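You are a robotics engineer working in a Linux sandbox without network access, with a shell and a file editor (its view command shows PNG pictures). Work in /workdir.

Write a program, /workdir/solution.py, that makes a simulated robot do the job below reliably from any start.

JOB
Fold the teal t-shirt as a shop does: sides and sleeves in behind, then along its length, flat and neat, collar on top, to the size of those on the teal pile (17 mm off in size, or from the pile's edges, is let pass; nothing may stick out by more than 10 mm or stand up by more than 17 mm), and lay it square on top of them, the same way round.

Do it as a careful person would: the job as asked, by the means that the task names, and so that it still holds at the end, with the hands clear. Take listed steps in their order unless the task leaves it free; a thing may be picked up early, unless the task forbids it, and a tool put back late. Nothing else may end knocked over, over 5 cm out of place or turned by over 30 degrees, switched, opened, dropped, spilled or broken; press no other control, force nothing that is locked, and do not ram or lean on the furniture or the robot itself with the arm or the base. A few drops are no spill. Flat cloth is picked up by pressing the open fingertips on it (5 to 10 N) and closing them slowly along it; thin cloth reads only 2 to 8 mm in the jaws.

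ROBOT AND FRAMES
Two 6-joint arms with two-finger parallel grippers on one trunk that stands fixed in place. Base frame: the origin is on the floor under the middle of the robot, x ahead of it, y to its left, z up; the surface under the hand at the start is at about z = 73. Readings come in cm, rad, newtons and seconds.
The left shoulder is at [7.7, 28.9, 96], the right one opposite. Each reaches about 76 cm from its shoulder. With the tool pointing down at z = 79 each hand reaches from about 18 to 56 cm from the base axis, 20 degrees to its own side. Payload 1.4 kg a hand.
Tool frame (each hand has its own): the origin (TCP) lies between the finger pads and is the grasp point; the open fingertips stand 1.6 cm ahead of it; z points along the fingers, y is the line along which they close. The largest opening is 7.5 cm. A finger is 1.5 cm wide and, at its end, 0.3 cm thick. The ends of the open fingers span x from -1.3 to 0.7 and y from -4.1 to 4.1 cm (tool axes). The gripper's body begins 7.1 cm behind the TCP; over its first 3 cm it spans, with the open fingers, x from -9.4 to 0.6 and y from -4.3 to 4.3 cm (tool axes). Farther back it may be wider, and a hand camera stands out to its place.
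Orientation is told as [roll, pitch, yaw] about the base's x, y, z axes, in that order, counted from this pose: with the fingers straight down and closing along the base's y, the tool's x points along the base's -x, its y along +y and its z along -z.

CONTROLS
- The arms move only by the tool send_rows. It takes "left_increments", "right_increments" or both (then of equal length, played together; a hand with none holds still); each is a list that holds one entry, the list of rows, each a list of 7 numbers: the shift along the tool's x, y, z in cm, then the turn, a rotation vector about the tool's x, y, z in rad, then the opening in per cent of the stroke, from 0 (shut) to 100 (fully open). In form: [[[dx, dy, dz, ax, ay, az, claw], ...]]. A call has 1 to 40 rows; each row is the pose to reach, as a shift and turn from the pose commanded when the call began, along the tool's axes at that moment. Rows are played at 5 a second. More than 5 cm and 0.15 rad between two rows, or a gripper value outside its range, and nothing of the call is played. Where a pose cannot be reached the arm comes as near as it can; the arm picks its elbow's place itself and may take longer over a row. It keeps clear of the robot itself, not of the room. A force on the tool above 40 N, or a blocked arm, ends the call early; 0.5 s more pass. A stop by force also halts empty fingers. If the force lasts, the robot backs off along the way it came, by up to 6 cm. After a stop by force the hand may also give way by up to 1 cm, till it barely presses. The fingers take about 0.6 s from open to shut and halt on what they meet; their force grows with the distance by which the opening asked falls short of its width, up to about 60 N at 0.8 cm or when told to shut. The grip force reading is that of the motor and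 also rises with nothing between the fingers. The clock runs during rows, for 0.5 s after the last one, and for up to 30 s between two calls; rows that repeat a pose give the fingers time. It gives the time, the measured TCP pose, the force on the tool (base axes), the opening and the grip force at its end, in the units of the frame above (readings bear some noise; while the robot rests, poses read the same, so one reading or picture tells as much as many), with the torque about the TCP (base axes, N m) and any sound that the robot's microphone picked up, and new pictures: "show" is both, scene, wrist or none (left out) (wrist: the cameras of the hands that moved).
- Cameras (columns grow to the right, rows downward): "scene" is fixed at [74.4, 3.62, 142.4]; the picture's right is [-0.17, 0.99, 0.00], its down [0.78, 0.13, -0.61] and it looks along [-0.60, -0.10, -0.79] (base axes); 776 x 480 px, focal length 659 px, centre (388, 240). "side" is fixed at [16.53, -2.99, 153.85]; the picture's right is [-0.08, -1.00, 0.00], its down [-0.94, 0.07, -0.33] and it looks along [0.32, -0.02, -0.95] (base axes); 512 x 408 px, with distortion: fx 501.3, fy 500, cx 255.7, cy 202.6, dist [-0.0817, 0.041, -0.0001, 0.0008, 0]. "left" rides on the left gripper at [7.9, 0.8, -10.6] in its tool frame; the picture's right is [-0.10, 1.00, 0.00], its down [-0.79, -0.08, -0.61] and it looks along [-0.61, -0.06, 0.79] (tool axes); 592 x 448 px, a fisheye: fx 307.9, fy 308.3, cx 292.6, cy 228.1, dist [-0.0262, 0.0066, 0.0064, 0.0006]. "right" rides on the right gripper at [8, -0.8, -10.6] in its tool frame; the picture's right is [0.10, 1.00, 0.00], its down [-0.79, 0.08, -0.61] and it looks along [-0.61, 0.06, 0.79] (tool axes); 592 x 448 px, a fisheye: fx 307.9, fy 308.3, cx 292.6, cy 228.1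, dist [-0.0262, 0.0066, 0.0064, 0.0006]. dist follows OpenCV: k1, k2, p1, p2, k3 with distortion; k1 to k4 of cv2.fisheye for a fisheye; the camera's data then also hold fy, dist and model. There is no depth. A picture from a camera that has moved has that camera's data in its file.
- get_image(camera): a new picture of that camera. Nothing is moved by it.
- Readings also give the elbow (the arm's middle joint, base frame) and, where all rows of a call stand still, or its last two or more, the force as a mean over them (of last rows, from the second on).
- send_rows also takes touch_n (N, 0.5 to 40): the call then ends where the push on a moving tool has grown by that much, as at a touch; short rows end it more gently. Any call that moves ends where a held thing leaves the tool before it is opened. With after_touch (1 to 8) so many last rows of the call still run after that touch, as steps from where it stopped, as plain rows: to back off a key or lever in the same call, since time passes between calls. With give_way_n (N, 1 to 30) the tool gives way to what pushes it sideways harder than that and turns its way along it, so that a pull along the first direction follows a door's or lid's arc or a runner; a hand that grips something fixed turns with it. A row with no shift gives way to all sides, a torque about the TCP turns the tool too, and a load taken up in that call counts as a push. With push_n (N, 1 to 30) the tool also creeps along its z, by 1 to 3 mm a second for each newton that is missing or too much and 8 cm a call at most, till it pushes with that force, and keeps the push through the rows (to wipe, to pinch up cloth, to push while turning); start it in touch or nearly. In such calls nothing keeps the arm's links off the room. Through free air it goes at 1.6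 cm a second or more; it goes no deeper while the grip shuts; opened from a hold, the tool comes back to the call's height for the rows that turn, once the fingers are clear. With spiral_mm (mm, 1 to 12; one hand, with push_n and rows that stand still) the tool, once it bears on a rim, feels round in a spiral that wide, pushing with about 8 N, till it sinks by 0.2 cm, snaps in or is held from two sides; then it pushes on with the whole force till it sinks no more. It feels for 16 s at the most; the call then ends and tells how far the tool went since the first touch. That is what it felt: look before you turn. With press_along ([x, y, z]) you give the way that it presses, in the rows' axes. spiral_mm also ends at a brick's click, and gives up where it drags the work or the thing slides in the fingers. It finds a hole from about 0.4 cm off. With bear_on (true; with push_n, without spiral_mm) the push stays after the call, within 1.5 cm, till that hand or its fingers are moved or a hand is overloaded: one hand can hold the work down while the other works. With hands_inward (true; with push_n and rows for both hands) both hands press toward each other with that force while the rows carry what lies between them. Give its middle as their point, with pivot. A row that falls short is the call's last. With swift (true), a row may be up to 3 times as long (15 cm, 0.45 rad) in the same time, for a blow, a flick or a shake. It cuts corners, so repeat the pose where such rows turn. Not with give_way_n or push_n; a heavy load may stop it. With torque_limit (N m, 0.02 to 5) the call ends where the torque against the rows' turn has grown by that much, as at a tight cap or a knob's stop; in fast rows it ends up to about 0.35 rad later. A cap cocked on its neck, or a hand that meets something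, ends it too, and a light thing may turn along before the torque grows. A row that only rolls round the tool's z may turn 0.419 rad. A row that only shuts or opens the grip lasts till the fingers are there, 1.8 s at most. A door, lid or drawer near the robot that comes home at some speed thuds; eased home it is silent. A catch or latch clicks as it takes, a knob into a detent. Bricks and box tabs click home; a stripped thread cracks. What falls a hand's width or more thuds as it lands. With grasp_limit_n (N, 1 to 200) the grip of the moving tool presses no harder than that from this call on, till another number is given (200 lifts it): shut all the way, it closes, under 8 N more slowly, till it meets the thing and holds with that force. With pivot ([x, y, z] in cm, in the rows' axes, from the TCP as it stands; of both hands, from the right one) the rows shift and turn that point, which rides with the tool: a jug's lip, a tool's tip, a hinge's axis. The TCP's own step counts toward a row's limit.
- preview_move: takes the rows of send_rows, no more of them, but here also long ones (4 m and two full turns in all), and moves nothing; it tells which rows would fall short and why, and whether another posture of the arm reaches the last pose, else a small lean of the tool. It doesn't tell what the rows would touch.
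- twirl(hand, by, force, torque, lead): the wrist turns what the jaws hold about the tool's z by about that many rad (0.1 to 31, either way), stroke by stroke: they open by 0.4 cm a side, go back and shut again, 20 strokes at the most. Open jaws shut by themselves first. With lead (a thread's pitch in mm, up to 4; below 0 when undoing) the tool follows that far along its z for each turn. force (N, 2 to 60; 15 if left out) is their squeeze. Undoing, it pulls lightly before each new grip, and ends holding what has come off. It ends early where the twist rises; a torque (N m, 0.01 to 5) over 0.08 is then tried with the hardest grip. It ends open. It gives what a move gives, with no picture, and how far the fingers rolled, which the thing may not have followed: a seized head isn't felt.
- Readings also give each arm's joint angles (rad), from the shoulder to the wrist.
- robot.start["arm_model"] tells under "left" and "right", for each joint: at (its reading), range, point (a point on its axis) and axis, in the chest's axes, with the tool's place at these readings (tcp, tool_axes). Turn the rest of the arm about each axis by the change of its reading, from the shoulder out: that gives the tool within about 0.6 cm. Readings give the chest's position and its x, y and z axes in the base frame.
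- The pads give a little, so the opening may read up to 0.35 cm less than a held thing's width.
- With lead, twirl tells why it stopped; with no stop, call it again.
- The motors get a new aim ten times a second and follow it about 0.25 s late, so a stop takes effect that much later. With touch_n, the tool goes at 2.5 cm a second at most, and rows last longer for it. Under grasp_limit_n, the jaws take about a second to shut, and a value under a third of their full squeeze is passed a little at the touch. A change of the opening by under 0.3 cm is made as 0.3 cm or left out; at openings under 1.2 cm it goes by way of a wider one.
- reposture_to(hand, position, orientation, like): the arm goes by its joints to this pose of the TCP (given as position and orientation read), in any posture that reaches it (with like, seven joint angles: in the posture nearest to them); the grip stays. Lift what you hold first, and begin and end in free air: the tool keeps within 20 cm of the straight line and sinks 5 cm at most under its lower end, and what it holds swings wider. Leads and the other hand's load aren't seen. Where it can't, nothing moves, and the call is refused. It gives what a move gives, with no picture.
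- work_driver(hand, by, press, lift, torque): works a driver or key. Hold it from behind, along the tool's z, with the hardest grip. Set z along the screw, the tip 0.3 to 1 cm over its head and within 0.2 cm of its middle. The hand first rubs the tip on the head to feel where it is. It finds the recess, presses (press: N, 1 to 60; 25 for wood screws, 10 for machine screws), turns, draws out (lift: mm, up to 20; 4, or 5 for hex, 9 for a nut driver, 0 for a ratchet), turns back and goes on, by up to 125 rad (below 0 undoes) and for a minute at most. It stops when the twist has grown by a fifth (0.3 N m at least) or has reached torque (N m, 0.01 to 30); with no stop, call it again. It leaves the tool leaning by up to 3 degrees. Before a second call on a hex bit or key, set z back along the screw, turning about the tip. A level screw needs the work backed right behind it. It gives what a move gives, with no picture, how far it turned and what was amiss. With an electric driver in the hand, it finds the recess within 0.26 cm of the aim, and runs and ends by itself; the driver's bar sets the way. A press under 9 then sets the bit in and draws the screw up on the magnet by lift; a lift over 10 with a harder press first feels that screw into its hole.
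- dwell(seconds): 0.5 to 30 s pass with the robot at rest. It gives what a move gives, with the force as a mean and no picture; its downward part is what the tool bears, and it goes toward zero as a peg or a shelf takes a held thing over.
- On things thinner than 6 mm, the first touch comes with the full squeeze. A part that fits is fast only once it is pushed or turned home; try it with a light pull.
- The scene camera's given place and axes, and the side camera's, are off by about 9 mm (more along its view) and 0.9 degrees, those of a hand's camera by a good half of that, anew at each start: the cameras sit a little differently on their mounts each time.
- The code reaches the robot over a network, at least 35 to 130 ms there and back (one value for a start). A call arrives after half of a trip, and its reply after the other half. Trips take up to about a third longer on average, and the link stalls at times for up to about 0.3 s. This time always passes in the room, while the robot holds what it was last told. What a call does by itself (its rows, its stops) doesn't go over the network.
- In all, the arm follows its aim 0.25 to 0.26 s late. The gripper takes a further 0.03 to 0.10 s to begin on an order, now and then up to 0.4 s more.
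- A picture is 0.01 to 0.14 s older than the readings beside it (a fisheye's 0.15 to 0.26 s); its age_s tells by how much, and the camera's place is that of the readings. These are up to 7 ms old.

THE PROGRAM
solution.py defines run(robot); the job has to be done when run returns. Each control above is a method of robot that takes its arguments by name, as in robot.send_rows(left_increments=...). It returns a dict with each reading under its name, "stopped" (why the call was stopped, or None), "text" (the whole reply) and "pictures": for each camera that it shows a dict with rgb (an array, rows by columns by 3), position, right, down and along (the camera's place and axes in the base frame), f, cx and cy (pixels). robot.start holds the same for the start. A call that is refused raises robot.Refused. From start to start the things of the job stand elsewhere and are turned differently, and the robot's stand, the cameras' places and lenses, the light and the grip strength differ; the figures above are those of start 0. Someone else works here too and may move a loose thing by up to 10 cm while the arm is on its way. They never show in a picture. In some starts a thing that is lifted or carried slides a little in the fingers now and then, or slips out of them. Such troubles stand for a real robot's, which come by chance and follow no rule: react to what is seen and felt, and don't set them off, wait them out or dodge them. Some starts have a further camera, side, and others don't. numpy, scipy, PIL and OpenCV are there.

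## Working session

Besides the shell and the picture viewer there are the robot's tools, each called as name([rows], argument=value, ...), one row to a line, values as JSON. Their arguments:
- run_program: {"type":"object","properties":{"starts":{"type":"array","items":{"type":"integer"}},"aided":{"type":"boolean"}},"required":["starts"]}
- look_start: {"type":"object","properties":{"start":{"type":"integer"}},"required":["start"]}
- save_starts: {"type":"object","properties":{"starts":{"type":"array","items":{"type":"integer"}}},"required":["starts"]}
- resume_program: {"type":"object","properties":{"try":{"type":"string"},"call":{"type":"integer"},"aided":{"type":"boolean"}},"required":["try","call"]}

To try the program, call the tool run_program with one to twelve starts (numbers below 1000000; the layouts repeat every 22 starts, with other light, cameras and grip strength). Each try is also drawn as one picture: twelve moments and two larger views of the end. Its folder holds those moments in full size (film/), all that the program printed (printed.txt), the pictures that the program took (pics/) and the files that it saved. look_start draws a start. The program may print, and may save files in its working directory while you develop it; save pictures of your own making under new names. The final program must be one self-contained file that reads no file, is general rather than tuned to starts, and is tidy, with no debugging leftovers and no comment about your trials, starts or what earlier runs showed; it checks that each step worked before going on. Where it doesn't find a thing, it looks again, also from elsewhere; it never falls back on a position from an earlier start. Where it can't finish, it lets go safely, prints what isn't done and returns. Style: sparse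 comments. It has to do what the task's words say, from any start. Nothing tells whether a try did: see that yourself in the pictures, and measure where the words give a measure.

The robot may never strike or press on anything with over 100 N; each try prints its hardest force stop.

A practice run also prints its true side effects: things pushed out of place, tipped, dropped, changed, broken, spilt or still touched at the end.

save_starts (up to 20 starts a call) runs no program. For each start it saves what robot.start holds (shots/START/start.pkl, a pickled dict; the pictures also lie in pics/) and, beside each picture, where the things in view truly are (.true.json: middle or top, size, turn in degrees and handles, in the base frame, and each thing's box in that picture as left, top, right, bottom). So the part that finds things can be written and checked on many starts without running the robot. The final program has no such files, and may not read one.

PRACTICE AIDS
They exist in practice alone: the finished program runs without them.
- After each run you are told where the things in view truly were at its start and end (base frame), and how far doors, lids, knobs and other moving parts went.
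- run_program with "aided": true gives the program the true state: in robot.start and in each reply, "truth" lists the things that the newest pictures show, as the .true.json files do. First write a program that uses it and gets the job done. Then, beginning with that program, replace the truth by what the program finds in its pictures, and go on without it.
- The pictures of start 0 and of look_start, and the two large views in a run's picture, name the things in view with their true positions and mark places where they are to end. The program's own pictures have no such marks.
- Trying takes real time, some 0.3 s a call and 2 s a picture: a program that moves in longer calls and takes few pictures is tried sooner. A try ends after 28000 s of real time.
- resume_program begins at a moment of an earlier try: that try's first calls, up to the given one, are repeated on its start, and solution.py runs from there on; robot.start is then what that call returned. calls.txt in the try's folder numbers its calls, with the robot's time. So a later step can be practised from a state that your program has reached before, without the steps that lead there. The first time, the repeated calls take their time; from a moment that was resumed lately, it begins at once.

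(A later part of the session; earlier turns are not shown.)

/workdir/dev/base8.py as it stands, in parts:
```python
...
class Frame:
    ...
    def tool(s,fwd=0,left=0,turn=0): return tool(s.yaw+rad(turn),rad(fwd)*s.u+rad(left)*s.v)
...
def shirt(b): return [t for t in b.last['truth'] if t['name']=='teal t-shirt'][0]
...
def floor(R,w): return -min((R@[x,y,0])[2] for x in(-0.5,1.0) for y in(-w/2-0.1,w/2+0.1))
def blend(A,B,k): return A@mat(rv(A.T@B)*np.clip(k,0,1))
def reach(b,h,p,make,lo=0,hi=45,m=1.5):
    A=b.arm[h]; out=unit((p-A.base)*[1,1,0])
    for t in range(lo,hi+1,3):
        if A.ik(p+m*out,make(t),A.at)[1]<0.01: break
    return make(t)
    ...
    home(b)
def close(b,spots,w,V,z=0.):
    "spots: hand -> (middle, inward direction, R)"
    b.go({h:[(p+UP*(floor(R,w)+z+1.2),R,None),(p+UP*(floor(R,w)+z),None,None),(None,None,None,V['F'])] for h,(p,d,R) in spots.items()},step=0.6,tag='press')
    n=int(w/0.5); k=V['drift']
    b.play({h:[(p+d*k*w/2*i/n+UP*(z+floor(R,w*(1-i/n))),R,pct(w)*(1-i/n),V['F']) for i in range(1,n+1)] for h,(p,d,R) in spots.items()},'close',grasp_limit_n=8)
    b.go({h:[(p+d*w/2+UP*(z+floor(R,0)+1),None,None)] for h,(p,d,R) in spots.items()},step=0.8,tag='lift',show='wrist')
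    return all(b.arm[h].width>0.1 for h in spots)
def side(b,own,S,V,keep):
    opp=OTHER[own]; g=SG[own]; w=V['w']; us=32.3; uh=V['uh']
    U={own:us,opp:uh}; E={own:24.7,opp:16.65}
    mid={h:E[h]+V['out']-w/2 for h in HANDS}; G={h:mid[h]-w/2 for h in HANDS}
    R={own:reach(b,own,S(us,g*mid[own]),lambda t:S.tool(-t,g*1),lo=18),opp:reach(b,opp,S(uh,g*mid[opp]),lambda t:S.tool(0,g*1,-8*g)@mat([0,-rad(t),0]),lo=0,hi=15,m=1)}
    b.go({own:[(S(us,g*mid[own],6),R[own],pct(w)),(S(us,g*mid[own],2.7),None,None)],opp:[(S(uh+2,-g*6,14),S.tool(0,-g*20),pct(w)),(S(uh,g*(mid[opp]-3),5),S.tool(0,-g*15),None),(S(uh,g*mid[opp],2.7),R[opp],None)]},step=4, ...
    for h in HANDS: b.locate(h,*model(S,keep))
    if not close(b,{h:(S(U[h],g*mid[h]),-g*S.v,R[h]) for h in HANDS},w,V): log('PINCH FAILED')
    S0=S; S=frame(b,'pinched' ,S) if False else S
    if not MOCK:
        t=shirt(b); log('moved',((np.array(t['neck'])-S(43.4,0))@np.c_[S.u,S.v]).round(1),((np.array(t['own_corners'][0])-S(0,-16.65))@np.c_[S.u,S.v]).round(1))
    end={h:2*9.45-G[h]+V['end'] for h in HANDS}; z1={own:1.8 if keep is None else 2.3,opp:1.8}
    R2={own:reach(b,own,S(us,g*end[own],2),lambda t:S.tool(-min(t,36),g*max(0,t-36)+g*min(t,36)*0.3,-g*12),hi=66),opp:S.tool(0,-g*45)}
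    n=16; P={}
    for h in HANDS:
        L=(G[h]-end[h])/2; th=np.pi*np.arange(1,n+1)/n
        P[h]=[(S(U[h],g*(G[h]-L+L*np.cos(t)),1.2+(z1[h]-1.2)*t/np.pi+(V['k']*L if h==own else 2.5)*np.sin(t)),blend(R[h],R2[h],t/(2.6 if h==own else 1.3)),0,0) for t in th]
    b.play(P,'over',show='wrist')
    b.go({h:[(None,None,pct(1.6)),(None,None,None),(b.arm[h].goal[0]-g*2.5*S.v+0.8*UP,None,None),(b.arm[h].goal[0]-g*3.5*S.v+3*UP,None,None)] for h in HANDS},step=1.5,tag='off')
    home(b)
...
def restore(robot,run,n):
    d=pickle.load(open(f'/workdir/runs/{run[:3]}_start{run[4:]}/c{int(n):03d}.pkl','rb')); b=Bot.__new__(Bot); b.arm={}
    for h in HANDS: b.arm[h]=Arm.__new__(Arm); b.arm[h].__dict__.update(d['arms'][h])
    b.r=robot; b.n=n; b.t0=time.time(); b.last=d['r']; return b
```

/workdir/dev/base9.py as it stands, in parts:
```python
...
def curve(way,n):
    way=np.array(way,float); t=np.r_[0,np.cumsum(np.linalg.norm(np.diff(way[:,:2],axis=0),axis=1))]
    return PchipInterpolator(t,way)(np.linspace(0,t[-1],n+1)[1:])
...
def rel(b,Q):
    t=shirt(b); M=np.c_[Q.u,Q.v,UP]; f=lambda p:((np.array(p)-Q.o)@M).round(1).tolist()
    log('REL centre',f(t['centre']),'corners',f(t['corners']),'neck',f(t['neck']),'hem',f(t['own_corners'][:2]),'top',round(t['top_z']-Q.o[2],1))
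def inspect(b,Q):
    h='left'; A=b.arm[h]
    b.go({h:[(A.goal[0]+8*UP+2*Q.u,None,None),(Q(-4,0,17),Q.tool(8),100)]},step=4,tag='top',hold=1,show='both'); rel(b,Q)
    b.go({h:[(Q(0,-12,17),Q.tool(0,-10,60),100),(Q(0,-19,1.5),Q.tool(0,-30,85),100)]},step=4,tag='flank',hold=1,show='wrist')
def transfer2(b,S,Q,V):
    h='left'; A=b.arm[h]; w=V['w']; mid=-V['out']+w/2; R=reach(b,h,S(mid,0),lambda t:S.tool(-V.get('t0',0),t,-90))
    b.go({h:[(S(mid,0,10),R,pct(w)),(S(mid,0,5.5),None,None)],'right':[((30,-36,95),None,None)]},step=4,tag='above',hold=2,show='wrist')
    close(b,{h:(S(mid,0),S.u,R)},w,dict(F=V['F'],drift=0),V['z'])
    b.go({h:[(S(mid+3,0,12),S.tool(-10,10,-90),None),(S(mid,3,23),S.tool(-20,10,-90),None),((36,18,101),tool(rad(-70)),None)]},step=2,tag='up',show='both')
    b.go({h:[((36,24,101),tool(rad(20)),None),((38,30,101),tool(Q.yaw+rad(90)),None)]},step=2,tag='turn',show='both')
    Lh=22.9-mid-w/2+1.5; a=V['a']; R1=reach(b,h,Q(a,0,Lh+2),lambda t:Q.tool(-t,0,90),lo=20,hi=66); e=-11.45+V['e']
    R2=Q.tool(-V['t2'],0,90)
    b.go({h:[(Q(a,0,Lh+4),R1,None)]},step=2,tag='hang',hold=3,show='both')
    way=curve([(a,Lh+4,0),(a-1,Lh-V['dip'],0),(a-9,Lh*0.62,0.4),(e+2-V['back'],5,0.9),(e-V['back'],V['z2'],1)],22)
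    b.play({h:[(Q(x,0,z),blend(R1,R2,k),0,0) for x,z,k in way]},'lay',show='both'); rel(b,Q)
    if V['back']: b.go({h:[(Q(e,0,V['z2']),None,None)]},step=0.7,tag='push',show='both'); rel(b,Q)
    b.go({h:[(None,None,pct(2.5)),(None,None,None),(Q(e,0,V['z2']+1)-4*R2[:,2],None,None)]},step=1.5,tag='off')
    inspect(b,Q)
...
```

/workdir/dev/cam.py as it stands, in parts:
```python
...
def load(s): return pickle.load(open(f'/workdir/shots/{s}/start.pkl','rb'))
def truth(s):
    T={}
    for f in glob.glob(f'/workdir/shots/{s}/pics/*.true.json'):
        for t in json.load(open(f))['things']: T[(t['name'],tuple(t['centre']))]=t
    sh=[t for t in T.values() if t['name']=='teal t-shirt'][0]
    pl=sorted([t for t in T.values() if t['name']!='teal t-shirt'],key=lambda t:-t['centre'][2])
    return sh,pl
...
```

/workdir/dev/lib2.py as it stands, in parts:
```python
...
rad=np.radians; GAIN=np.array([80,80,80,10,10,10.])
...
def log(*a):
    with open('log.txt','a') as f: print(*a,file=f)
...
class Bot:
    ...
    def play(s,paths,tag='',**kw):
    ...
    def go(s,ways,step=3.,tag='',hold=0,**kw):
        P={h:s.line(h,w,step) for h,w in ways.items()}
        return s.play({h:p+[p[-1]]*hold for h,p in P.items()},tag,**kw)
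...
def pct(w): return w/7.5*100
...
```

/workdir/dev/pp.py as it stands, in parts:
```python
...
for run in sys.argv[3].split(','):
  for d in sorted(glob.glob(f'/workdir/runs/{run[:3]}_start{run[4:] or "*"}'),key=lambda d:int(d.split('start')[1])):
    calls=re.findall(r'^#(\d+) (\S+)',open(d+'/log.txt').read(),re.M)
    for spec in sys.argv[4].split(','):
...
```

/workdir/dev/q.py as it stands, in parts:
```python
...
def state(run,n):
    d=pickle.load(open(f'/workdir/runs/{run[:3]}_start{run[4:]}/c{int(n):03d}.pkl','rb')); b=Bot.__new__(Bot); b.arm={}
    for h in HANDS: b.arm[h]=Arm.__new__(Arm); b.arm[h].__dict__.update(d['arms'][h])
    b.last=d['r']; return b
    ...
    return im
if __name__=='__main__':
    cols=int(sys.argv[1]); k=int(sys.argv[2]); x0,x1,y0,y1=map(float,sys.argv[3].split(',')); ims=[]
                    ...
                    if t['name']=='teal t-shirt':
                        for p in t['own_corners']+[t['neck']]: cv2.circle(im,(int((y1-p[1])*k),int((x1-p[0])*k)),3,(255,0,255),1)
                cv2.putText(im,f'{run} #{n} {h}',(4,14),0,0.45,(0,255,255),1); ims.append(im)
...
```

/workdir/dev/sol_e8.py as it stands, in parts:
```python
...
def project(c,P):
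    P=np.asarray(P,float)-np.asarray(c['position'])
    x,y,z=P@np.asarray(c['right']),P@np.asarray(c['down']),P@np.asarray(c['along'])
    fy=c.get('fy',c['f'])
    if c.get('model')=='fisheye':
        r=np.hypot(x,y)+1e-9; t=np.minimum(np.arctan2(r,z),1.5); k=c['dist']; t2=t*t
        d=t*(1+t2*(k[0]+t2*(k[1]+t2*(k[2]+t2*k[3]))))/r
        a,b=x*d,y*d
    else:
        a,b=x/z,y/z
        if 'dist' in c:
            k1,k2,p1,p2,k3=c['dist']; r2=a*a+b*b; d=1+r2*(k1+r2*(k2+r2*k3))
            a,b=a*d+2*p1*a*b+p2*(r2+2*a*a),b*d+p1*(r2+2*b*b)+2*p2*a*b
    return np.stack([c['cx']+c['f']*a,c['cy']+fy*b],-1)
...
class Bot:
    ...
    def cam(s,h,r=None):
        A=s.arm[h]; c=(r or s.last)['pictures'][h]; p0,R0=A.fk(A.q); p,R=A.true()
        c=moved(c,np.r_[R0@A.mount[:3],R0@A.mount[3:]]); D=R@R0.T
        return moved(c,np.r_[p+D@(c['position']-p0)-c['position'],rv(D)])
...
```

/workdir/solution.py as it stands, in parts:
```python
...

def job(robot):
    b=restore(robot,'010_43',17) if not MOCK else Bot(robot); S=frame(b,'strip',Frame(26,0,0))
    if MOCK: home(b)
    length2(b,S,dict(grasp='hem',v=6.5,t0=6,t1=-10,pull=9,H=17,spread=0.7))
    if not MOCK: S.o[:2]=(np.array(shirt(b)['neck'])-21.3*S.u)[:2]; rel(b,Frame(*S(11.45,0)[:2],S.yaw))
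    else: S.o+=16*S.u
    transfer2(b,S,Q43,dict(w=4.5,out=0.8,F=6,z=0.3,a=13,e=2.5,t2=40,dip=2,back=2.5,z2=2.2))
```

View /workdir/dev/m.png

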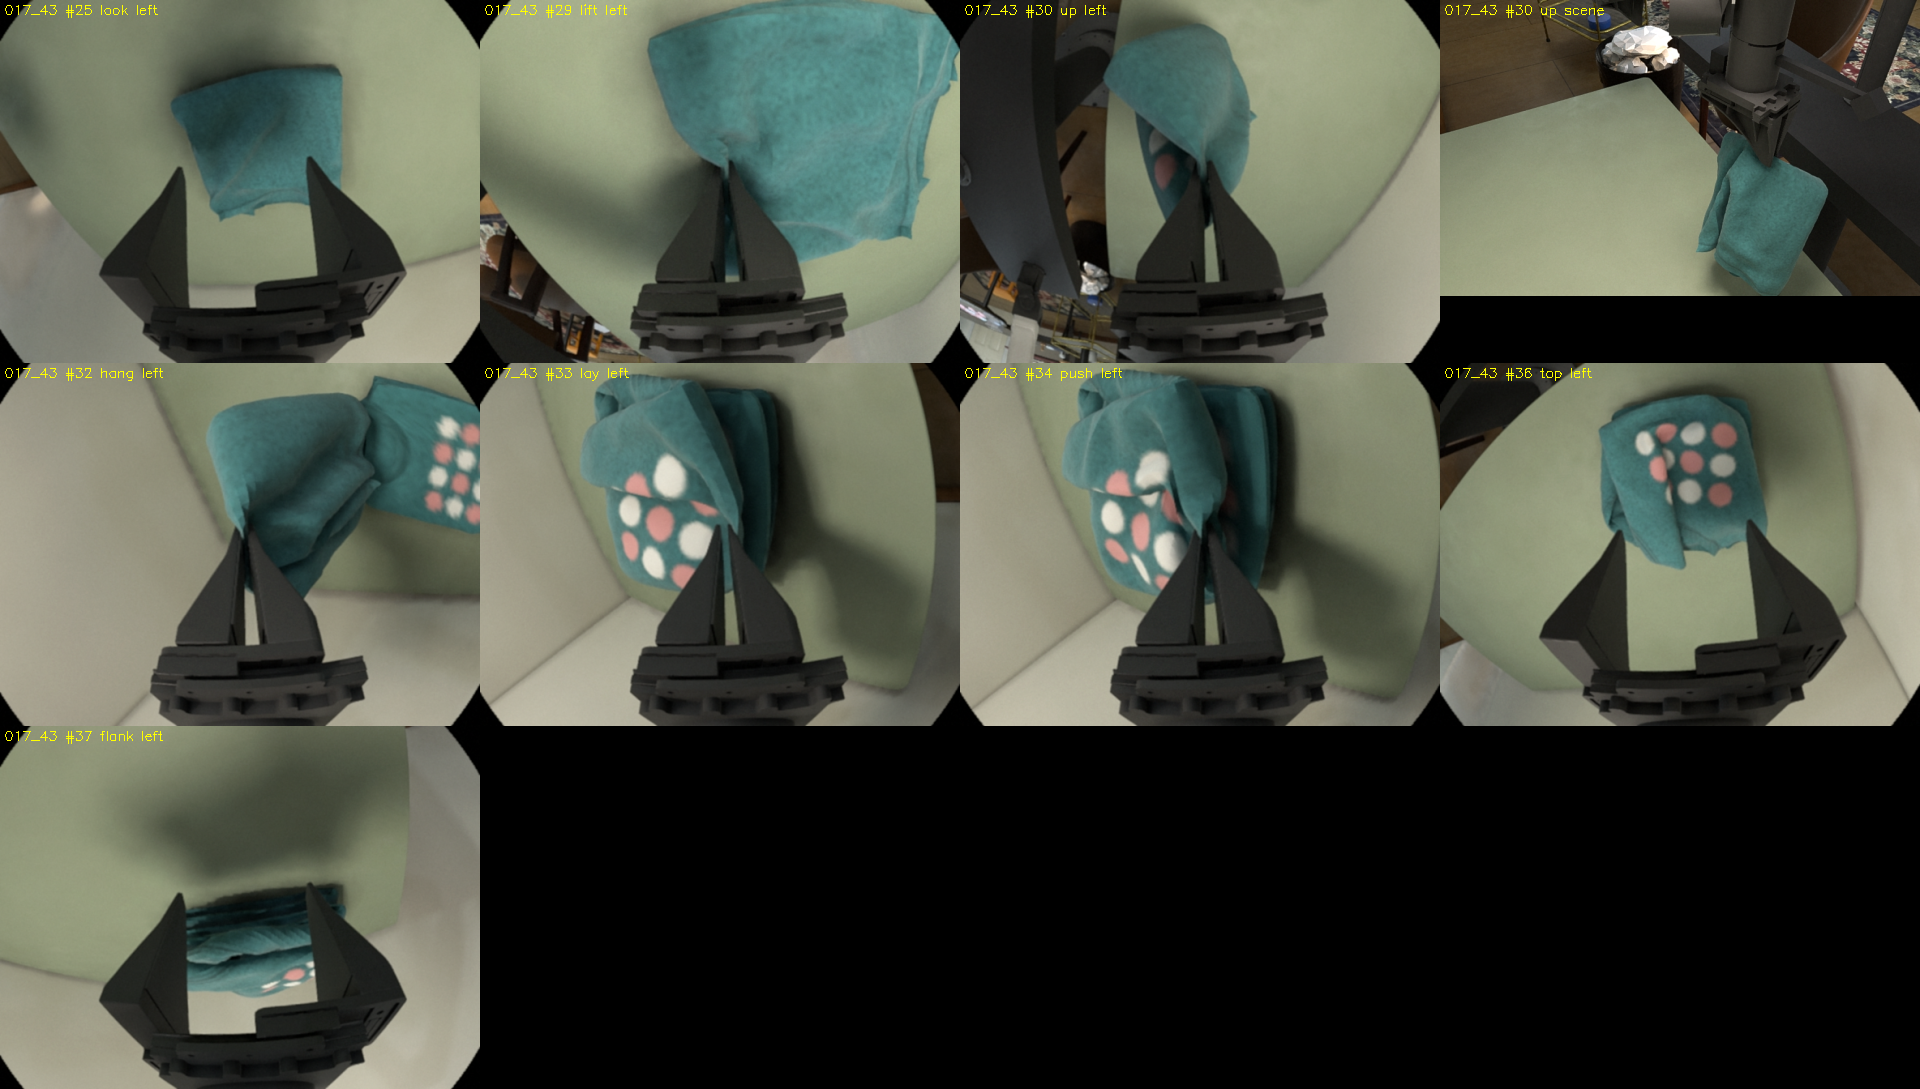

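```bash
cd /workdir; python3 - <<'E'
s=open('dev/base9.py').read()
s=s[:s.index('def transfer2')]+'''
def close(b,spots,w,V,z=0.):
    b.go({h:[(p+UP*(floor(R,w)+z+1.2),R,None),(p+UP*(floor(R,w)+z),None,None),(None,None,None,V['F'])] for h,(p,d,R) in spots.items()},step=0.6,tag='press',grasp_limit_n=8)
    n=int(w/0.5); k=V['drift']; i0=1
    for _ in range(4):
        r=b.play({h:[(p+d*k*w/2*i/n+UP*(z+floor(R,w*(1-i/n))),R,pct(w)*(1-i/n),V['F']) for i in range(i0,n+1)] for h,(p,d,R) in spots.items()},'close',grasp_limit_n=V.get('g',8))
        if not r['stopped']: break
        i0=min(n,int(n-max(b.arm[h].width for h in spots)/w*n)+1)
    b.go({h:[(p+d*w/2+UP*(z+floor(R,0)+1),None,None)] for h,(p,d,R) in spots.items()},step=0.8,tag='lift',show='wrist')
    return all(b.arm[h].width>0.1 for h in spots)
def transfer2(b,S,Q,V):
    h='left'; A=b.arm[h]; w=V['w']; mid=-V['out']+w/2; R=reach(b,h,S(mid,0),lambda t:S.tool(-V.get('t0',0),t,-90)); W={'right':[(None,None,None)]}
    b.go({h:[(S(mid,0,10),R,pct(w)),(S(mid,0,5.5),None,None)],'right':[((42,-22,84),tool(rad(90),(0,-rad(40))),100)]},step=4,tag='above',hold=2,show='wrist')
    close(b,{h:(S(mid,0),S.u,R)},w,dict(F=V['F'],drift=V['drift']),V['z'])
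    b.go({h:[(S(mid+3,0,12),S.tool(-10,10,-90),None),(S(mid,3,23),S.tool(-20,10,-90),None),((36,18,101),tool(rad(-70)),None)],**W},step=2,tag='up',show='both')
    b.go({h:[((36,24,101),tool(rad(20)),None),((38,30,101),tool(Q.yaw+rad(90)),None)],**W},step=2,tag='turn',show='both')
    G=w-V['out']; Lh=22.9-G+1.5; a=V['a']; R1=reach(b,h,Q(a,0,Lh+2),lambda t:Q.tool(-t,0,90),lo=V.get('t1',20),hi=66); e=-11.45+G-1.2
    R2=Q.tool(-V['t2'],0,90)
    b.go({h:[(Q(a,0,Lh+4),R1,None)],**W},step=2,tag='hang',hold=3,show='both')
    way=curve([(a,Lh+4,0),(a-1,Lh-V['dip'],0),(a-8,Lh*0.62,0.4),(e+2-V['back'],5,0.9),(e-V['back'],V['z2'],1)],22)
    b.play({h:[(Q(x,0,z),blend(R1,R2,k),0,0) for x,z,k in way]},'lay',show='both'); rel(b,Q)
    if V['back']: b.go({h:[(Q(e,0,V['z2']),None,None)]},step=0.7,tag='push',show='both'); rel(b,Q)
    b.go({h:[(None,None,pct(3.5)),(None,None,None),(Q(e,0,V['z2']+1)-(G+1)*R2[:,2],None,None)]},step=1.5,tag='off')
    inspect(b,Q)
Q43=Frame(45.2,46.9,rad(-21),77.2)
'''
open('dev/base9.py','w').write(s)
open('dev/x4.py','w').write('''
def job(robot):
    b=restore(robot,'017_43',25); S=Frame(0,0,rad(-0.3)); S.o[:2]=(np.array(shirt(b)['neck'])-21.0*S.u)[:2]; k=int(os.getcwd().split('/')[-1][:3])-18
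    V=[dict(w=7.4,out=1.0,F=8,drift=0,z=0.3,a=12,t2=45,dip=2,back=0,z2=2.2),
       dict(w=6,out=1.0,F=8,drift=1,z=0.3,a=12,t2=45,dip=2,back=0,z2=2.2)][k]; log(V)
    transfer2(b,S,Q43,V)
''')
E
cat dev/lib2.py dev/base8.py dev/base9.py dev/x4.py > solution.py; sed -n '24,26p' runs/017_start43/calls.txt
```

```text
24 86.9 s send_rows
25 91.6 s send_rows
26 96.1 s send_rows
```

resume_program(try="017_start43", call=25, aided=true)

```text
start 43: the program ran to its end; ended at 142 s after 11 calls; force stops 0; side effects: none; picture: runs/018_start43/film.png
truly, at the start (base frame, cm): teal t-shirt middle [51.2, -4.0, 73.2], its own corners (two of the hem, then the upper outer ends) [[29.2, -22.1, 73.2], [27.0, 11.2, 73.2], [61.0, 22.0, 73.3], [64.3, -28.4, 73.3]], the middle of its top edge [71.4, -2.7, 73.2], 100% lying open; folded teal t-shirt middle [45.2, 46.9, 76.1], turned -111.0 degrees; folded teal t-shirt middle [45.8, 46.2, 74.0], turned -113.0 degrees
truly, at the end (base frame, cm): teal t-shirt middle [43.9, 46.6, 78.9], its own corners (two of the hem, then the upper outer ends) [[53.9, 45.7, 78.0], [51.8, 41.3, 78.1], [46.6, 48.0, 79.0], [45.1, 42.8, 78.5]], the middle of its top edge [54.3, 41.8, 79.2], 25% lying open; folded teal t-shirt middle [45.8, 46.2, 74.0], turned -113.0 degrees; folded teal t-shirt middle [45.2, 46.9, 76.1], turned -111.0 degrees
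```

resume_program(try="017_start43", call=25, aided=true)

```text
start 43: the program ran to its end; ended at 135 s after 11 calls; force stops 0; side effects: none; picture: runs/019_start43/film.png
truly, at the start (base frame, cm): teal t-shirt middle [51.2, -4.0, 73.2], its own corners (two of the hem, then the upper outer ends) [[29.2, -22.1, 73.2], [27.0, 11.2, 73.2], [61.0, 22.0, 73.3], [64.3, -28.4, 73.3]], the middle of its top edge [71.4, -2.7, 73.2], 100% lying open; folded teal t-shirt middle [45.2, 46.9, 76.1], turned -111.0 degrees; folded teal t-shirt middle [45.8, 46.2, 74.0], turned -113.0 degrees
truly, at the end (base frame, cm): teal t-shirt middle [45.1, 46.1, 79.2], its own corners (two of the hem, then the upper outer ends) [[54.5, 51.2, 77.8], [51.0, 38.8, 77.6], [48.4, 48.1, 80.9], [45.5, 41.3, 77.9]], the middle of its top edge [52.0, 40.8, 77.3], 24% lying open; folded teal t-shirt middle [45.8, 46.2, 74.0], turned -113.0 degrees; folded teal t-shirt middle [45.2, 46.9, 76.1], turned -111.0 degrees
```

```bash
cd /workdir; for r in 018 019; do grep 'REL\|close\|flank\|!!' runs/${r}_start43/log.txt | cut -c1-220; grep -A1 ' lift' runs/${r}_start43/log.txt | tail -1; done; python3 dev/pp.py 4 480 018,019 lift/l,up/rs,turn/r,hang/lr,lay/l,top/l
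```

```text
   !! lean left 27
#28 close t=109.4 real=185 
REL centre [-0.7, -0.6, 2.1] corners [[-6.4, 8.3, 2.7], [-5.9, -8.7, 4.1], [10.2, -6.5, 1.9], [9.8, 6.3, 0.4]] neck [10.0, -1.6, 2.9] hem [[8.3, 1.7, 0.9], [8.0, -2.6, 1.3]] top 6.8
REL centre [-1.1, -0.7, 1.7] corners [[-9.3, 8.6, 2.0], [-9.5, -10.0, 1.6], [11.1, -6.3, 1.7], [9.9, 6.6, 0.1]] neck [10.3, -1.5, 2.0] hem [[8.6, 2.0, 0.8], [8.2, -2.9, 0.9]] top 4.4
#36 flank t=141.8 real=480 
    l [49.7  -1.08 75.53] err [ 0.6  -0.55  1.13] [-2.5 -3.3 -0.5] F [-1.8, 0.6, 1.2] w 1.01 g 13.3
   !! lean left 23
#28 close t=102.7 real=48 
REL centre [0.1, -0.8, 2.1] corners [[-7.7, 8.2, 1.2], [-8.2, -8.8, 3.7], [10.6, -7.2, 1.0], [10.3, 5.7, 0.4]] neck [8.5, -3.3, 0.1] hem [[6.9, 7.1, 0.8], [8.1, -5.5, 0.5]] top 5.1
REL centre [0.2, -0.8, 2.0] corners [[-7.8, 8.1, 1.0], [-8.8, -9.2, 1.9], [10.7, -7.5, 0.7], [10.3, 5.8, 0.2]] neck [8.5, -3.3, 0.1] hem [[7.1, 7.3, 0.6], [8.3, -5.5, 0.4]] top 5.1
#36 flank t=134.7 real=226 
    l [47.54 -0.4  74.69] err [-0.16  0.11  0.33] [-0.4 -1.  -0.7] F [-0.5, -1.3, -1.7] w 0.73 g 6.9
```

View /workdir/dev/m.png

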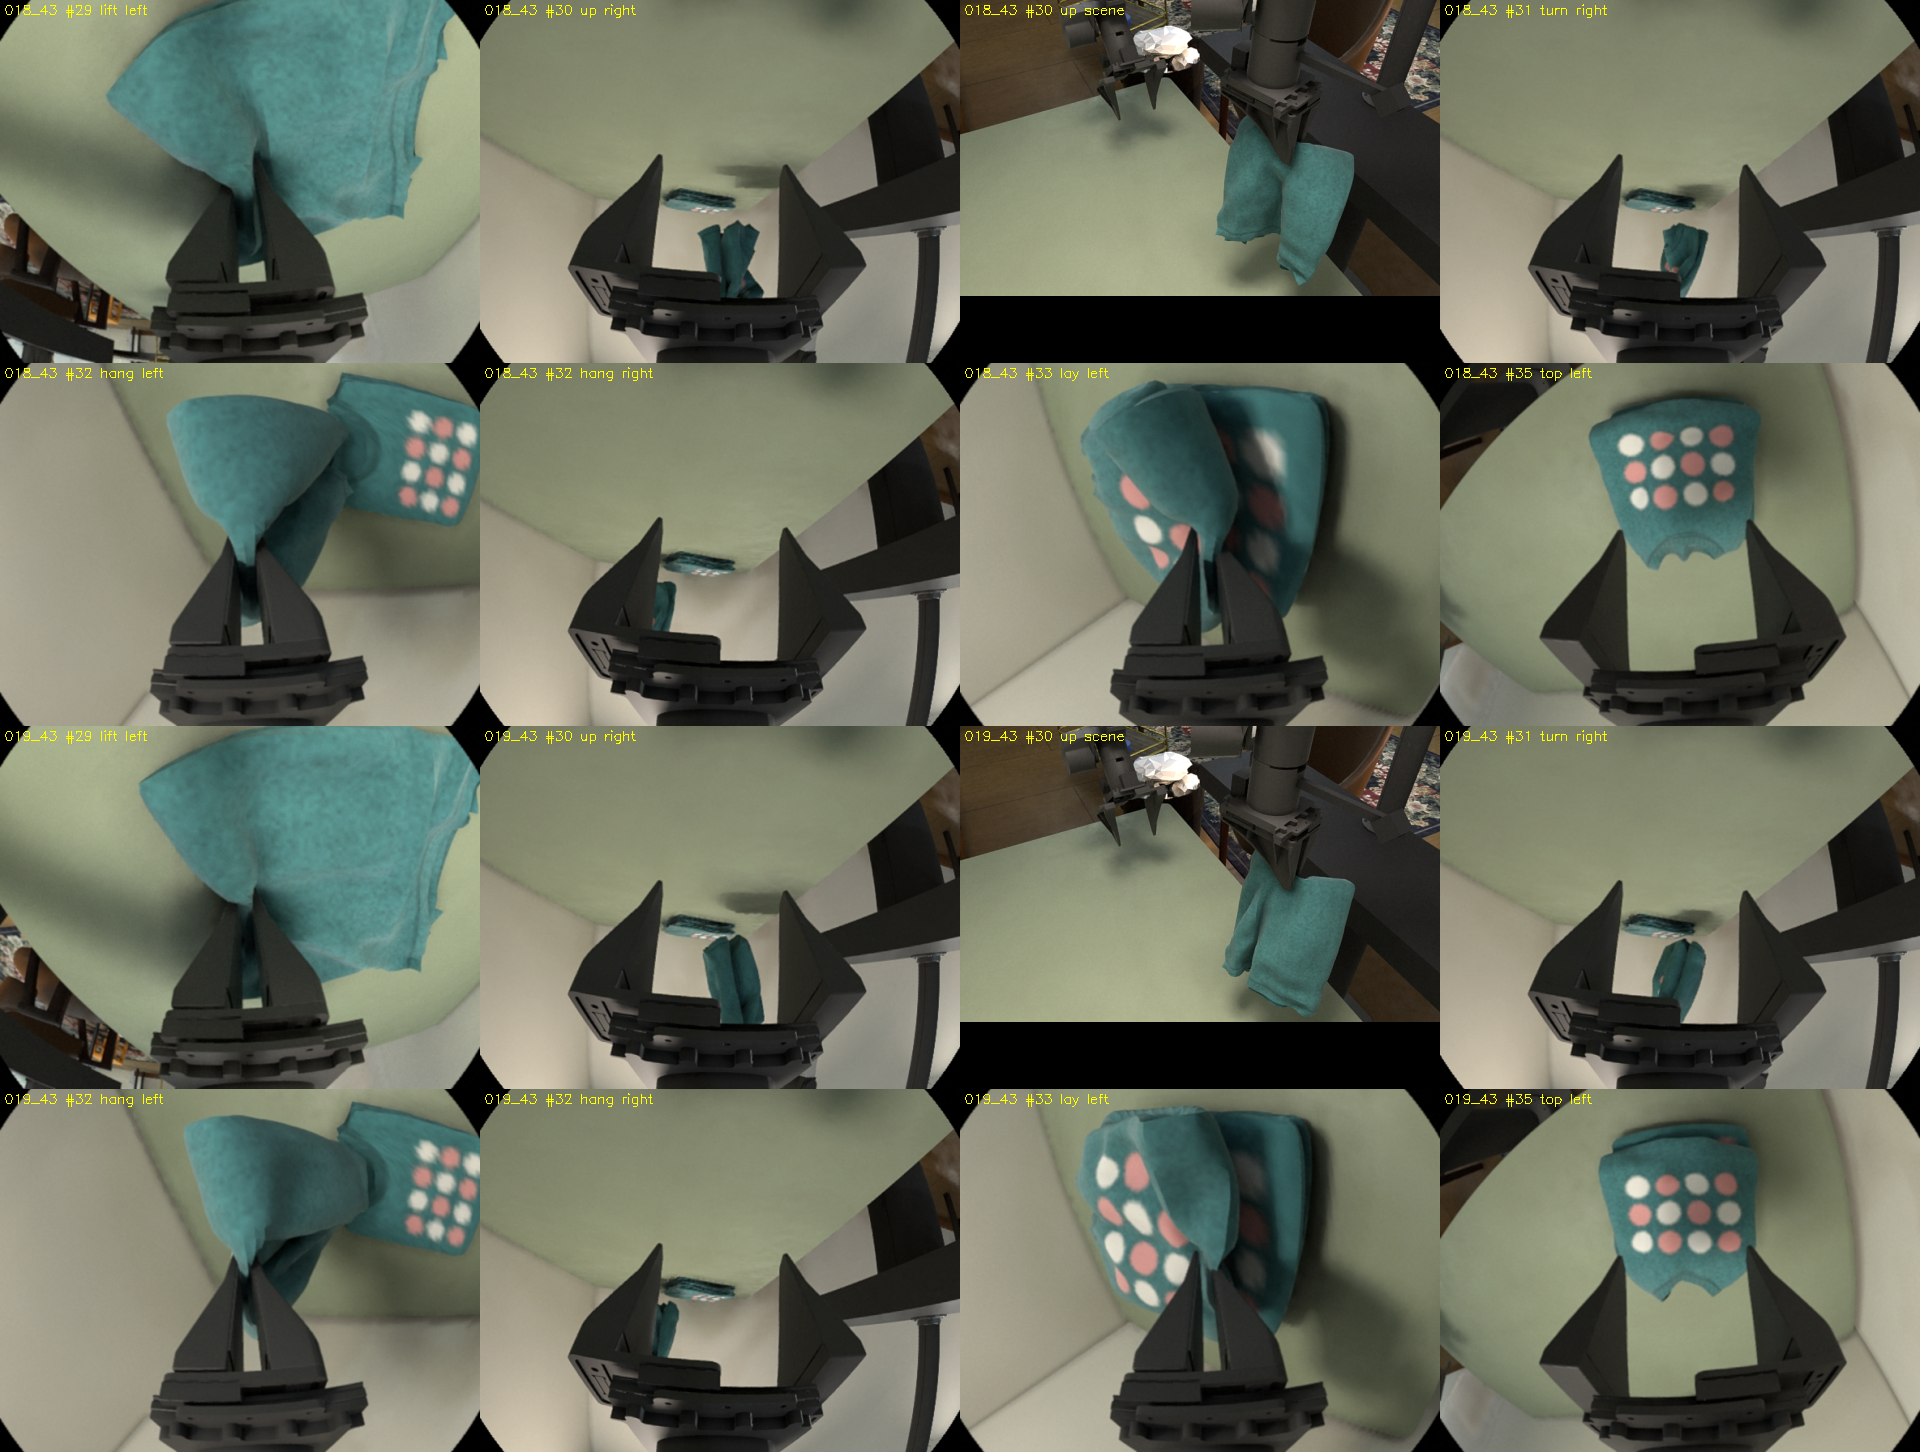

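```bash
cd /workdir; cat > dev/top.py <<'E'
import sys; sys.path.insert(0,'/workdir/dev')
from q import *
import re,glob
def topview(run,tag='top',z=79.5,k=14,nth=-1):
    d=f'/workdir/runs/{run[:3]}_start{run[4:]}'; n=[int(n) for n,t in re.findall(r'^#(\d+) (\S+)',open(d+'/log.txt').read(),re.M) if t==tag][nth]
    b=state(run,n); T=b.last['truth']; pile=max([t for t in T if 'folded' in t['name']],key=lambda t:t['centre'][2]); a=rad(pile['yaw']+90); u=np.array([np.cos(a),np.sin(a),0]); v=np.cross(UP,u); o=np.r_[pile['centre'][:2],z]
    A,C=np.meshgrid(np.arange(16,-16,-1/k),np.arange(14,-14,-1/k),indexing='ij'); c=b.cam('left')
    q=project(c,o+A[...,None]*u+C[...,None]*v).astype(np.float32); im=cv2.remap(c['rgb'],q[...,0],q[...,1],cv2.INTER_CUBIC)[...,::-1]
    im=np.clip(im*(170/np.percentile(c['rgb'],90)),0,255).astype(np.uint8).copy(); px=lambda a,c:(int((14-c)*k),int((16-a)*k))
    cv2.rectangle(im,px(11.45,9.45),px(-11.45,-9.45),(0,255,255),1)
    t=[t for t in T if t['name']=='teal t-shirt'][0]
    for P,col in((t['corners']+[t['neck']],(255,0,255)),(t['own_corners'],(0,128,255))):
        for p in P:
            p=np.array(p); ray=p-c['position']; p=c['position']+ray*(z-c['position'][2])/ray[2]; cv2.circle(im,px((p-o)@u,(p-o)@v),3,col,1)
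    cv2.putText(im,f"{run} top {t['top_z']-77.2:.1f}",(4,14),0,0.5,(0,255,255),1); return im
if __name__=='__main__':
    cols=int(sys.argv[1]); ims=[]
    for a in sys.argv[2:]:
        run,tag,nth=(a.split(':')+['top','-1'][len(a.split(':'))-1:])
        for d in sorted(glob.glob(f'/workdir/runs/{run[:3]}_start{run[4:] or "*"}'),key=lambda d:int(d.split('start')[1])):
            try: ims.append(topview(run[:3]+'_'+d.split('start')[1],tag,nth=int(nth)))
            except Exception as e: print(d,repr(e))
    ims+=[ims[0]*0]*(-len(ims)%cols)
    cv2.imwrite('/workdir/dev/m.png',np.vstack([np.hstack(ims[i:i+cols]) for i in range(0,len(ims),cols)]))
E
python3 dev/top.py 5 018 019 010_32:look 010_43:look 010_73:look; cp dev/m.png /tmp/a.png; python3 dev/pp.py 3 653 018,019,017 flank/l 120,130,470,330; python3 -c "
import cv2,numpy as np
a=cv2.imread('/tmp/a.png');b=cv2.imread('/workdir/dev/m.png');b=cv2.resize(b,(a.shape[1],b.shape[0]));cv2.imwrite('/workdir/dev/m.png',np.vstack([a,b]))"
```

```text
(no output)
```

View /workdir/dev/m.png

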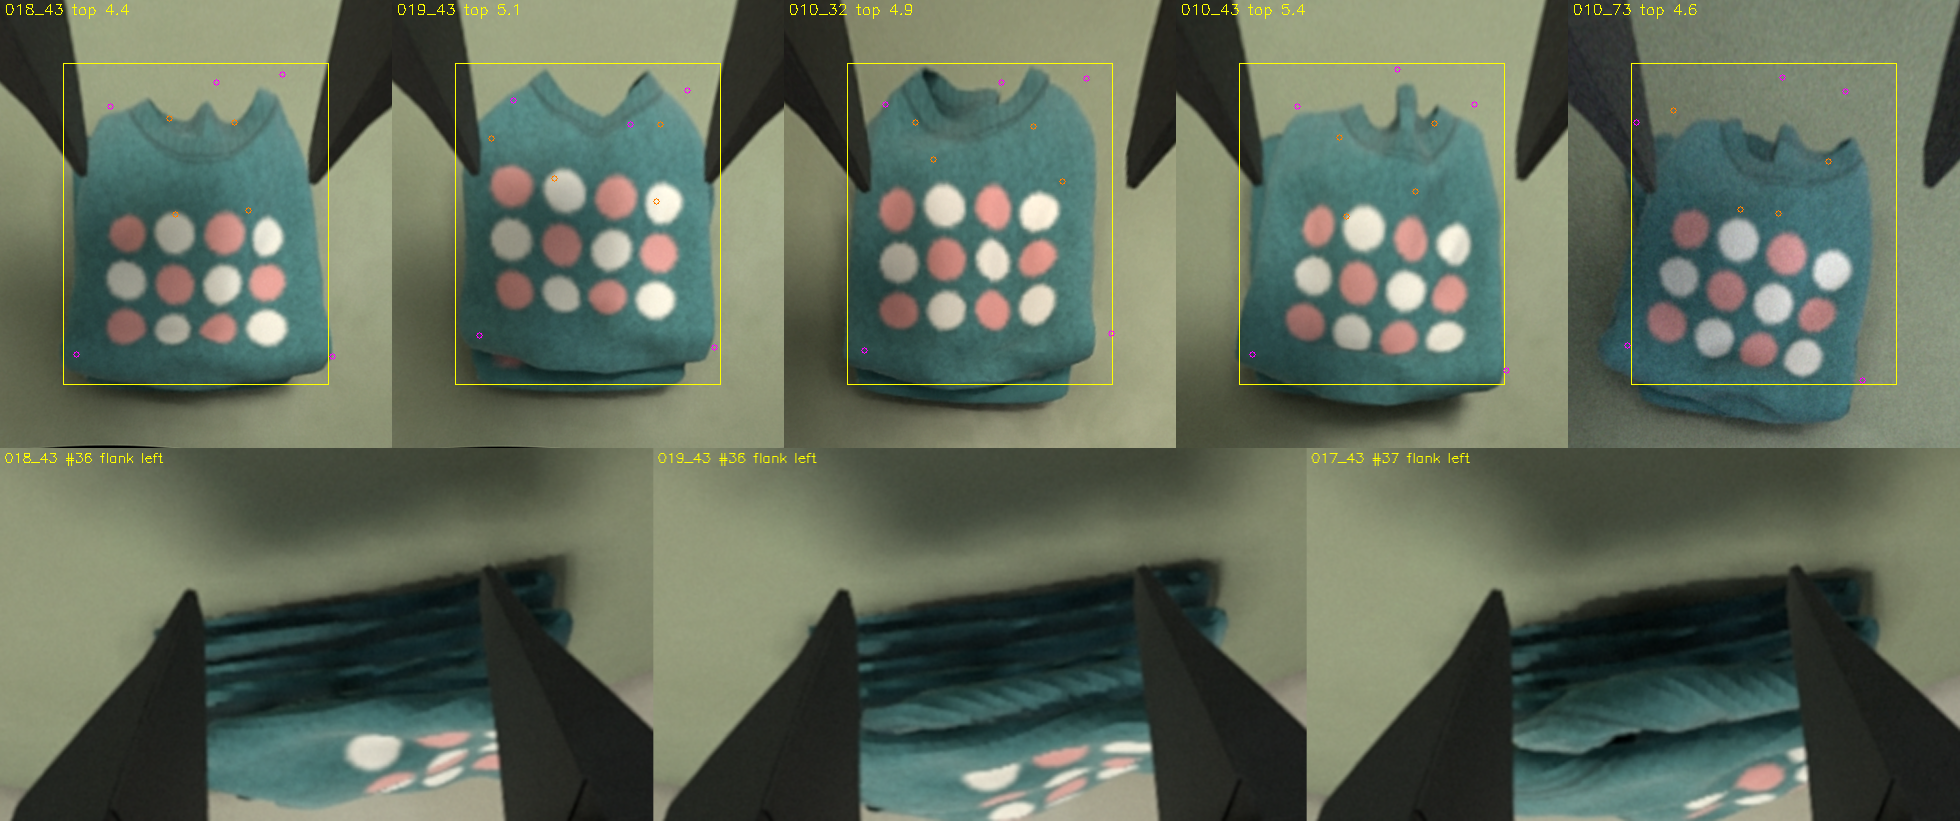

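```bash
cd /workdir; grep -h 'left the tool' runs/0{06,07,09,10}_start*/log.txt 2>/dev/null | awk '{print $2}' | sort | uniq -c; grep 'left the tool' runs/010_start*/log.txt | grep -v ' close ' | cut -c1-150; python3 - <<'E'
import pickle,glob,numpy as np
for d in sorted(glob.glob('/workdir/runs/010_start*')):
    P=[];N=[]
    for f in sorted(glob.glob(d+'/c*.pkl')):
        x=pickle.load(open(f,'rb')); T=x['r'].get('truth') or []
        p=[t['centre'][:2]+[t['yaw']] for t in T if 'folded' in t['name'] and t['centre'][2]>75]
        if p: P.append(p[0])
        names={t['name'] for t in T}; N+=list(names)
    P=np.array(P); print(d[-9:],P[0],np.ptp(P,axis=0).round(1),set(N))
E
grep -h 'PINCH' -B4 runs/010_start{25,45}/log.txt | cut -c1-130
```

```text
      7 close
      2 half
      1 over
runs/010_start45/log.txt:#8 over t=25.5 real=327 stopped in row 7 (left hand): the held thing left the tool; the commanded pose is now the measured on
_start100 [ 50.8  46.6 -71. ] [0. 0. 0.] {'folded teal t-shirt', 'teal t-shirt'}
0_start25 [ 32.  32. -82.] [0. 0. 0.] {'folded teal t-shirt', 'teal t-shirt'}
0_start32 [ 40.6  59.8 -88. ] [0. 0. 0.] {'folded teal t-shirt', 'teal t-shirt'}
0_start43 [  45.2   46.9 -111. ] [0. 0. 0.] {'folded teal t-shirt', 'teal t-shirt'}
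0_start45 [ 47.7  38.8 -85. ] [0. 0. 0.] {'folded teal t-shirt', 'teal t-shirt'}
0_start52 [ 38.9  30.3 -83. ] [0. 0. 0.] {'folded teal t-shirt', 'teal t-shirt'}
0_start63 [ 34.   49.2 -59. ] [0. 0. 0.] {'folded teal t-shirt', 'teal t-shirt'}
0_start73 [ 48.6  40.3 -72. ] [0. 0. 0.] {'folded teal t-shirt', 'teal t-shirt'}
0_start81 [ 49.   42.5 -81. ] [0. 0. 0.] {'folded teal t-shirt', 'teal t-shirt'}
0_start83 [  41.5   55.5 -111. ] [0. 0. 0.] {'folded teal t-shirt', 'teal t-shirt'}
0_start88 [  43.7   36.8 -108. ] [0. 0. 0.] {'folded teal t-shirt', 'teal t-shirt'}
0_start92 [ 40.1  60.3 -72. ] [0. 0. 0.] {'folded teal t-shirt', 'teal t-shirt'}
#27 lift t=96.5 real=1411 
    l [29.01  6.56 74.75] err [0.02 0.04 0.05] [ 0.1 -0.1  0.1] F [-0.7, -2.4, -5.6] w 0.18 g 7.5
    r [29.12 -5.54 74.79] err [ 0.3  -0.06  0.09] [-0.3 -0.9 -0.1] F [-6.8, -2.1, 2.3] w 0.0 g 43.7
    T [[25.7, -3.9, 75.2], [28.3, 4.1, 75.1], [57.5, -3.1, 74.6], [59.0, 4.9, 75.4]] [68.6, -0.1, 73.2] top 76.0
PINCH FAILED
--
#7 lift t=22.7 real=274 
    l [58.99 19.9  74.34] err [0.23 0.06 0.03] [-0.1 -0.1  0.3] F [-12.4, 3.4, 0.7] w 0.0 g 51.2
    r [29.1  12.43 73.74] err [-0.26  0.27 -0.32] [0.5 0.7 0.1] F [7.2, 12.4, -2.3] w 0.31 g 10.5
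    T [[25.7, -15.7, 73.2], [28.3, 14.0, 74.0], [59.4, 23.4, 74.7], [60.3, -25.2, 73.2]] [69.4, 0.0, 73.2] top 75.1
PINCH FAILED
--
#21 lift t=67.9 real=772 
    l [30.11  9.6  74.57] err [ 0.43 -0.09 -0.13] [ 0.3 -0.7 -0.1] F [-5.7, 0.5, 0.8] w 0.45 g 4.2
    r [28.25 -2.14 74.68] err [ 0.3   0.05 -0.02] [-0.3 -0.3 -0.2] F [-1.5, 0.8, -5.6] w 0.0 g 19.2
    T [[25.4, -4.1, 74.8], [30.0, 10.9, 76.2], [59.2, 23.1, 73.8], [58.7, 1.8, 76.3]] [68.1, -1.7, 73.2] top 76.9
PINCH FAILED
```

```bash
cd /workdir; cat dev/cam.py; python3 - <<'E'
import sys; sys.path.insert(0,'dev')
from cam import load,truth
import numpy as np
for s in range(22):
    st=load(s); t,p=truth(s); oc=np.array(t['own_corners']); o=(oc[0]+oc[1])/2; v=oc[1]-oc[0]; p=max(p,key=lambda t:t['centre'][2]) if p else None
    print(s,o[:2].round(0),round(np.degrees(np.arctan2(-v[0],v[1]))),'hem',round(np.linalg.norm(v),1),'pile',p and (p['centre'],p['yaw']+90,p['size']),np.round(st['left_position']),np.round(st['right_position']),list(st['pictures']))
E
```

```text
import numpy as np, cv2, pickle, json, glob
def load(s): return pickle.load(open(f'/workdir/shots/{s}/start.pkl','rb'))
def truth(s):
    T={}
    for f in glob.glob(f'/workdir/shots/{s}/pics/*.true.json'):
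        for t in json.load(open(f))['things']: T[(t['name'],tuple(t['centre']))]=t
    sh=[t for t in T.values() if t['name']=='teal t-shirt'][0]
    pl=sorted([t for t in T.values() if t['name']!='teal t-shirt'],key=lambda t:-t['centre'][2])
    return sh,pl
def project(c,P):
    P=np.asarray(P,float)-np.asarray(c['position'])
    x,y,z=P@np.asarray(c['right']),P@np.asarray(c['down']),P@np.asarray(c['along'])
    fy=c.get('fy',c['f'])
    if c.get('model')=='fisheye':
        r=np.hypot(x,y)+1e-9; t=np.arctan2(r,z); k=c['dist']; t2=t*t
        d=t*(1+t2*(k[0]+t2*(k[1]+t2*(k[2]+t2*k[3]))))/r
        a,b=x*d,y*d
    else:
        a,b=x/z,y/z
        if 'dist' in c:
            k1,k2,p1,p2,k3=c['dist']; r2=a*a+b*b; d=1+r2*(k1+r2*(k2+r2*k3))
            a,b=a*d+2*p1*a*b+p2*(r2+2*a*a),b*d+p1*(r2+2*b*b)+2*p2*a*b
    return np.stack([c['cx']+c['f']*a,c['cy']+fy*b],-1)
def ortho(c,o,u,z,ur,vr,res=0.1):
    # rows: along u from ur[1] down to ur[0]; cols: v from vr[1] (left) to vr[0]
    u=np.asarray(u,float); v=np.array([-u[1],u[0]])
    a=np.arange(ur[1],ur[0],-res); b=np.arange(vr[1],vr[0],-res)
    A,B=np.meshgrid(a,b,indexing='ij')
    P=np.concatenate([np.asarray(o)[:2]+A[...,None]*u+B[...,None]*v,np.full(A.shape+(1,),z)],-1)
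    q=project(c,P).astype(np.float32)
    return cv2.remap(c['rgb'],q[...,0],q[...,1],cv2.INTER_CUBIC)
0 [26. -2.] -9 hem 33.3 pile ([43.7, 36.8, 76.1], -18.0, [18.9, 22.9, 2.1]) [31. 11. 94.] [ 34. -20.  94.] ['scene', 'right', 'left', 'side']
1 [31. -3.] -17 hem 33.3 pile ([47.7, 38.8, 76.1], 5.0, [18.9, 22.9, 2.1]) [27.  6. 98.] [ 34. -21.  94.] ['scene', 'right', 'left', 'side']
2 [ 27. -17.] 18 hem 33.2 pile ([35.9, 41.8, 76.1], 0.0, [18.9, 22.9, 2.1]) [36. 15. 94.] [ 29. -16.  99.] ['scene', 'right', 'left', 'side']
3 [ 25. -17.] 21 hem 33.3 pile ([32.0, 32.0, 76.1], 8.0, [18.9, 22.9, 2.1]) [32.  8. 94.] [ 35. -18.  94.] ['scene', 'right', 'left', 'side']
4 [21. 14.] -12 hem 33.2 pile ([40.1, 60.3, 76.1], 18.0, [18.9, 22.9, 2.1]) [30. 27. 97.] [32. -7. 94.] ['scene', 'right', 'left', 'side']
5 [29.  5.] 2 hem 33.3 pile ([46.9, 44.9, 76.1], -29.0, [18.9, 22.9, 2.1]) [31. 13. 97.] [ 36. -17.  94.] ['scene', 'right', 'left', 'side']
6 [28.  3.] -6 hem 33.3 pile ([46.9, 41.3, 76.1], 12.0, [18.9, 22.9, 2.1]) [36. 16. 94.] [ 32. -10.  97.] ['scene', 'right', 'left', 'side']
7 [32.  2.] 2 hem 33.3 pile ([48.6, 40.3, 76.1], 18.0, [18.9, 22.9, 2.1]) [36. 15. 94.] [ 31. -11.  99.] ['scene', 'right', 'left', 'side']
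8 [ 24. -16.] 1 hem 33.3 pile ([38.9, 30.3, 76.1], 7.0, [18.9, 22.9, 2.1]) [27.  5. 94.] [ 33. -23.  99.] ['scene', 'right', 'left', 'side']
9 [24. 10.] 1 hem 33.3 pile ([30.8, 44.9, 76.1], 5.0, [18.9, 22.9, 2.1]) [35. 19. 97.] [27. -4. 94.] ['scene', 'right', 'left', 'side']
10 [20. 13.] -10 hem 33.3 pile ([40.6, 59.8, 76.1], 2.0, [18.9, 22.9, 2.1]) [32. 23. 94.] [33. -7. 94.] ['scene', 'right', 'left', 'side']
11 [28. -5.] 6 hem 33.3 pile ([53.2, 46.5, 76.1], 15.0, [18.9, 22.9, 2.1]) [ 29.  17. 100.] [ 31. -11.  94.] ['scene', 'right', 'left', 'side']
12 [30. 11.] -4 hem 33.3 pile ([50.8, 46.6, 76.1], 19.0, [18.9, 22.9, 2.1]) [ 29.  17. 101.] [32. -9. 94.] ['scene', 'right', 'left', 'side']
13 [24. -2.] 7 hem 33.3 pile ([44.0, 42.0, 76.1], 27.0, [18.9, 22.9, 2.1]) [29. 16. 99.] [ 31. -12.  98.] ['scene', 'right', 'left', 'side']
14 [ 28. -15.] 15 hem 33.3 pile ([46.2, 39.7, 76.1], -7.0, [18.9, 22.9, 2.1]) [32.  9. 94.] [ 28. -18. 100.] ['scene', 'right', 'left', 'side']
15 [20. -5.] -3 hem 33.3 pile ([49.0, 42.5, 76.1], 9.0, [18.9, 22.9, 2.1]) [33.  9. 94.] [ 30. -15. 101.] ['scene', 'right', 'left', 'side']
16 [21. -5.] 2 hem 33.3 pile ([34.5, 35.8, 76.1], 0.0, [18.9, 22.9, 2.1]) [ 27.   8. 100.] [ 34. -20.  94.] ['scene', 'right', 'left', 'side']
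17 [23.  7.] 10 hem 33.3 pile ([41.5, 55.5, 76.1], -21.0, [18.9, 22.9, 2.1]) [32. 23. 96.] [27. -2. 94.] ['scene', 'right', 'left', 'side']
18 [20.  8.] -7 hem 33.3 pile ([43.5, 47.5, 76.1], -29.0, [18.9, 22.9, 2.1]) [ 32.  23. 101.] [26. -6. 97.] ['scene', 'right', 'left', 'side']
19 [21.  1.] -11 hem 33.2 pile ([34.0, 49.2, 76.1], 31.0, [18.9, 22.9, 2.1]) [32. 12. 98.] [ 30. -14. 100.] ['scene', 'right', 'left', 'side']
20 [29. -5.] 7 hem 33.3 pile ([37.5, 42.2, 76.1], 19.0, [18.9, 22.9, 2.1]) [ 31.  13. 101.] [ 36. -16.  94.] ['scene', 'right', 'left', 'side']
21 [28. -5.] 4 hem 33.4 pile ([45.2, 46.9, 76.1], -21.0, [18.9, 22.9, 2.1]) [31. 14. 99.] [ 31. -13.  98.] ['scene', 'right', 'left', 'side']
```

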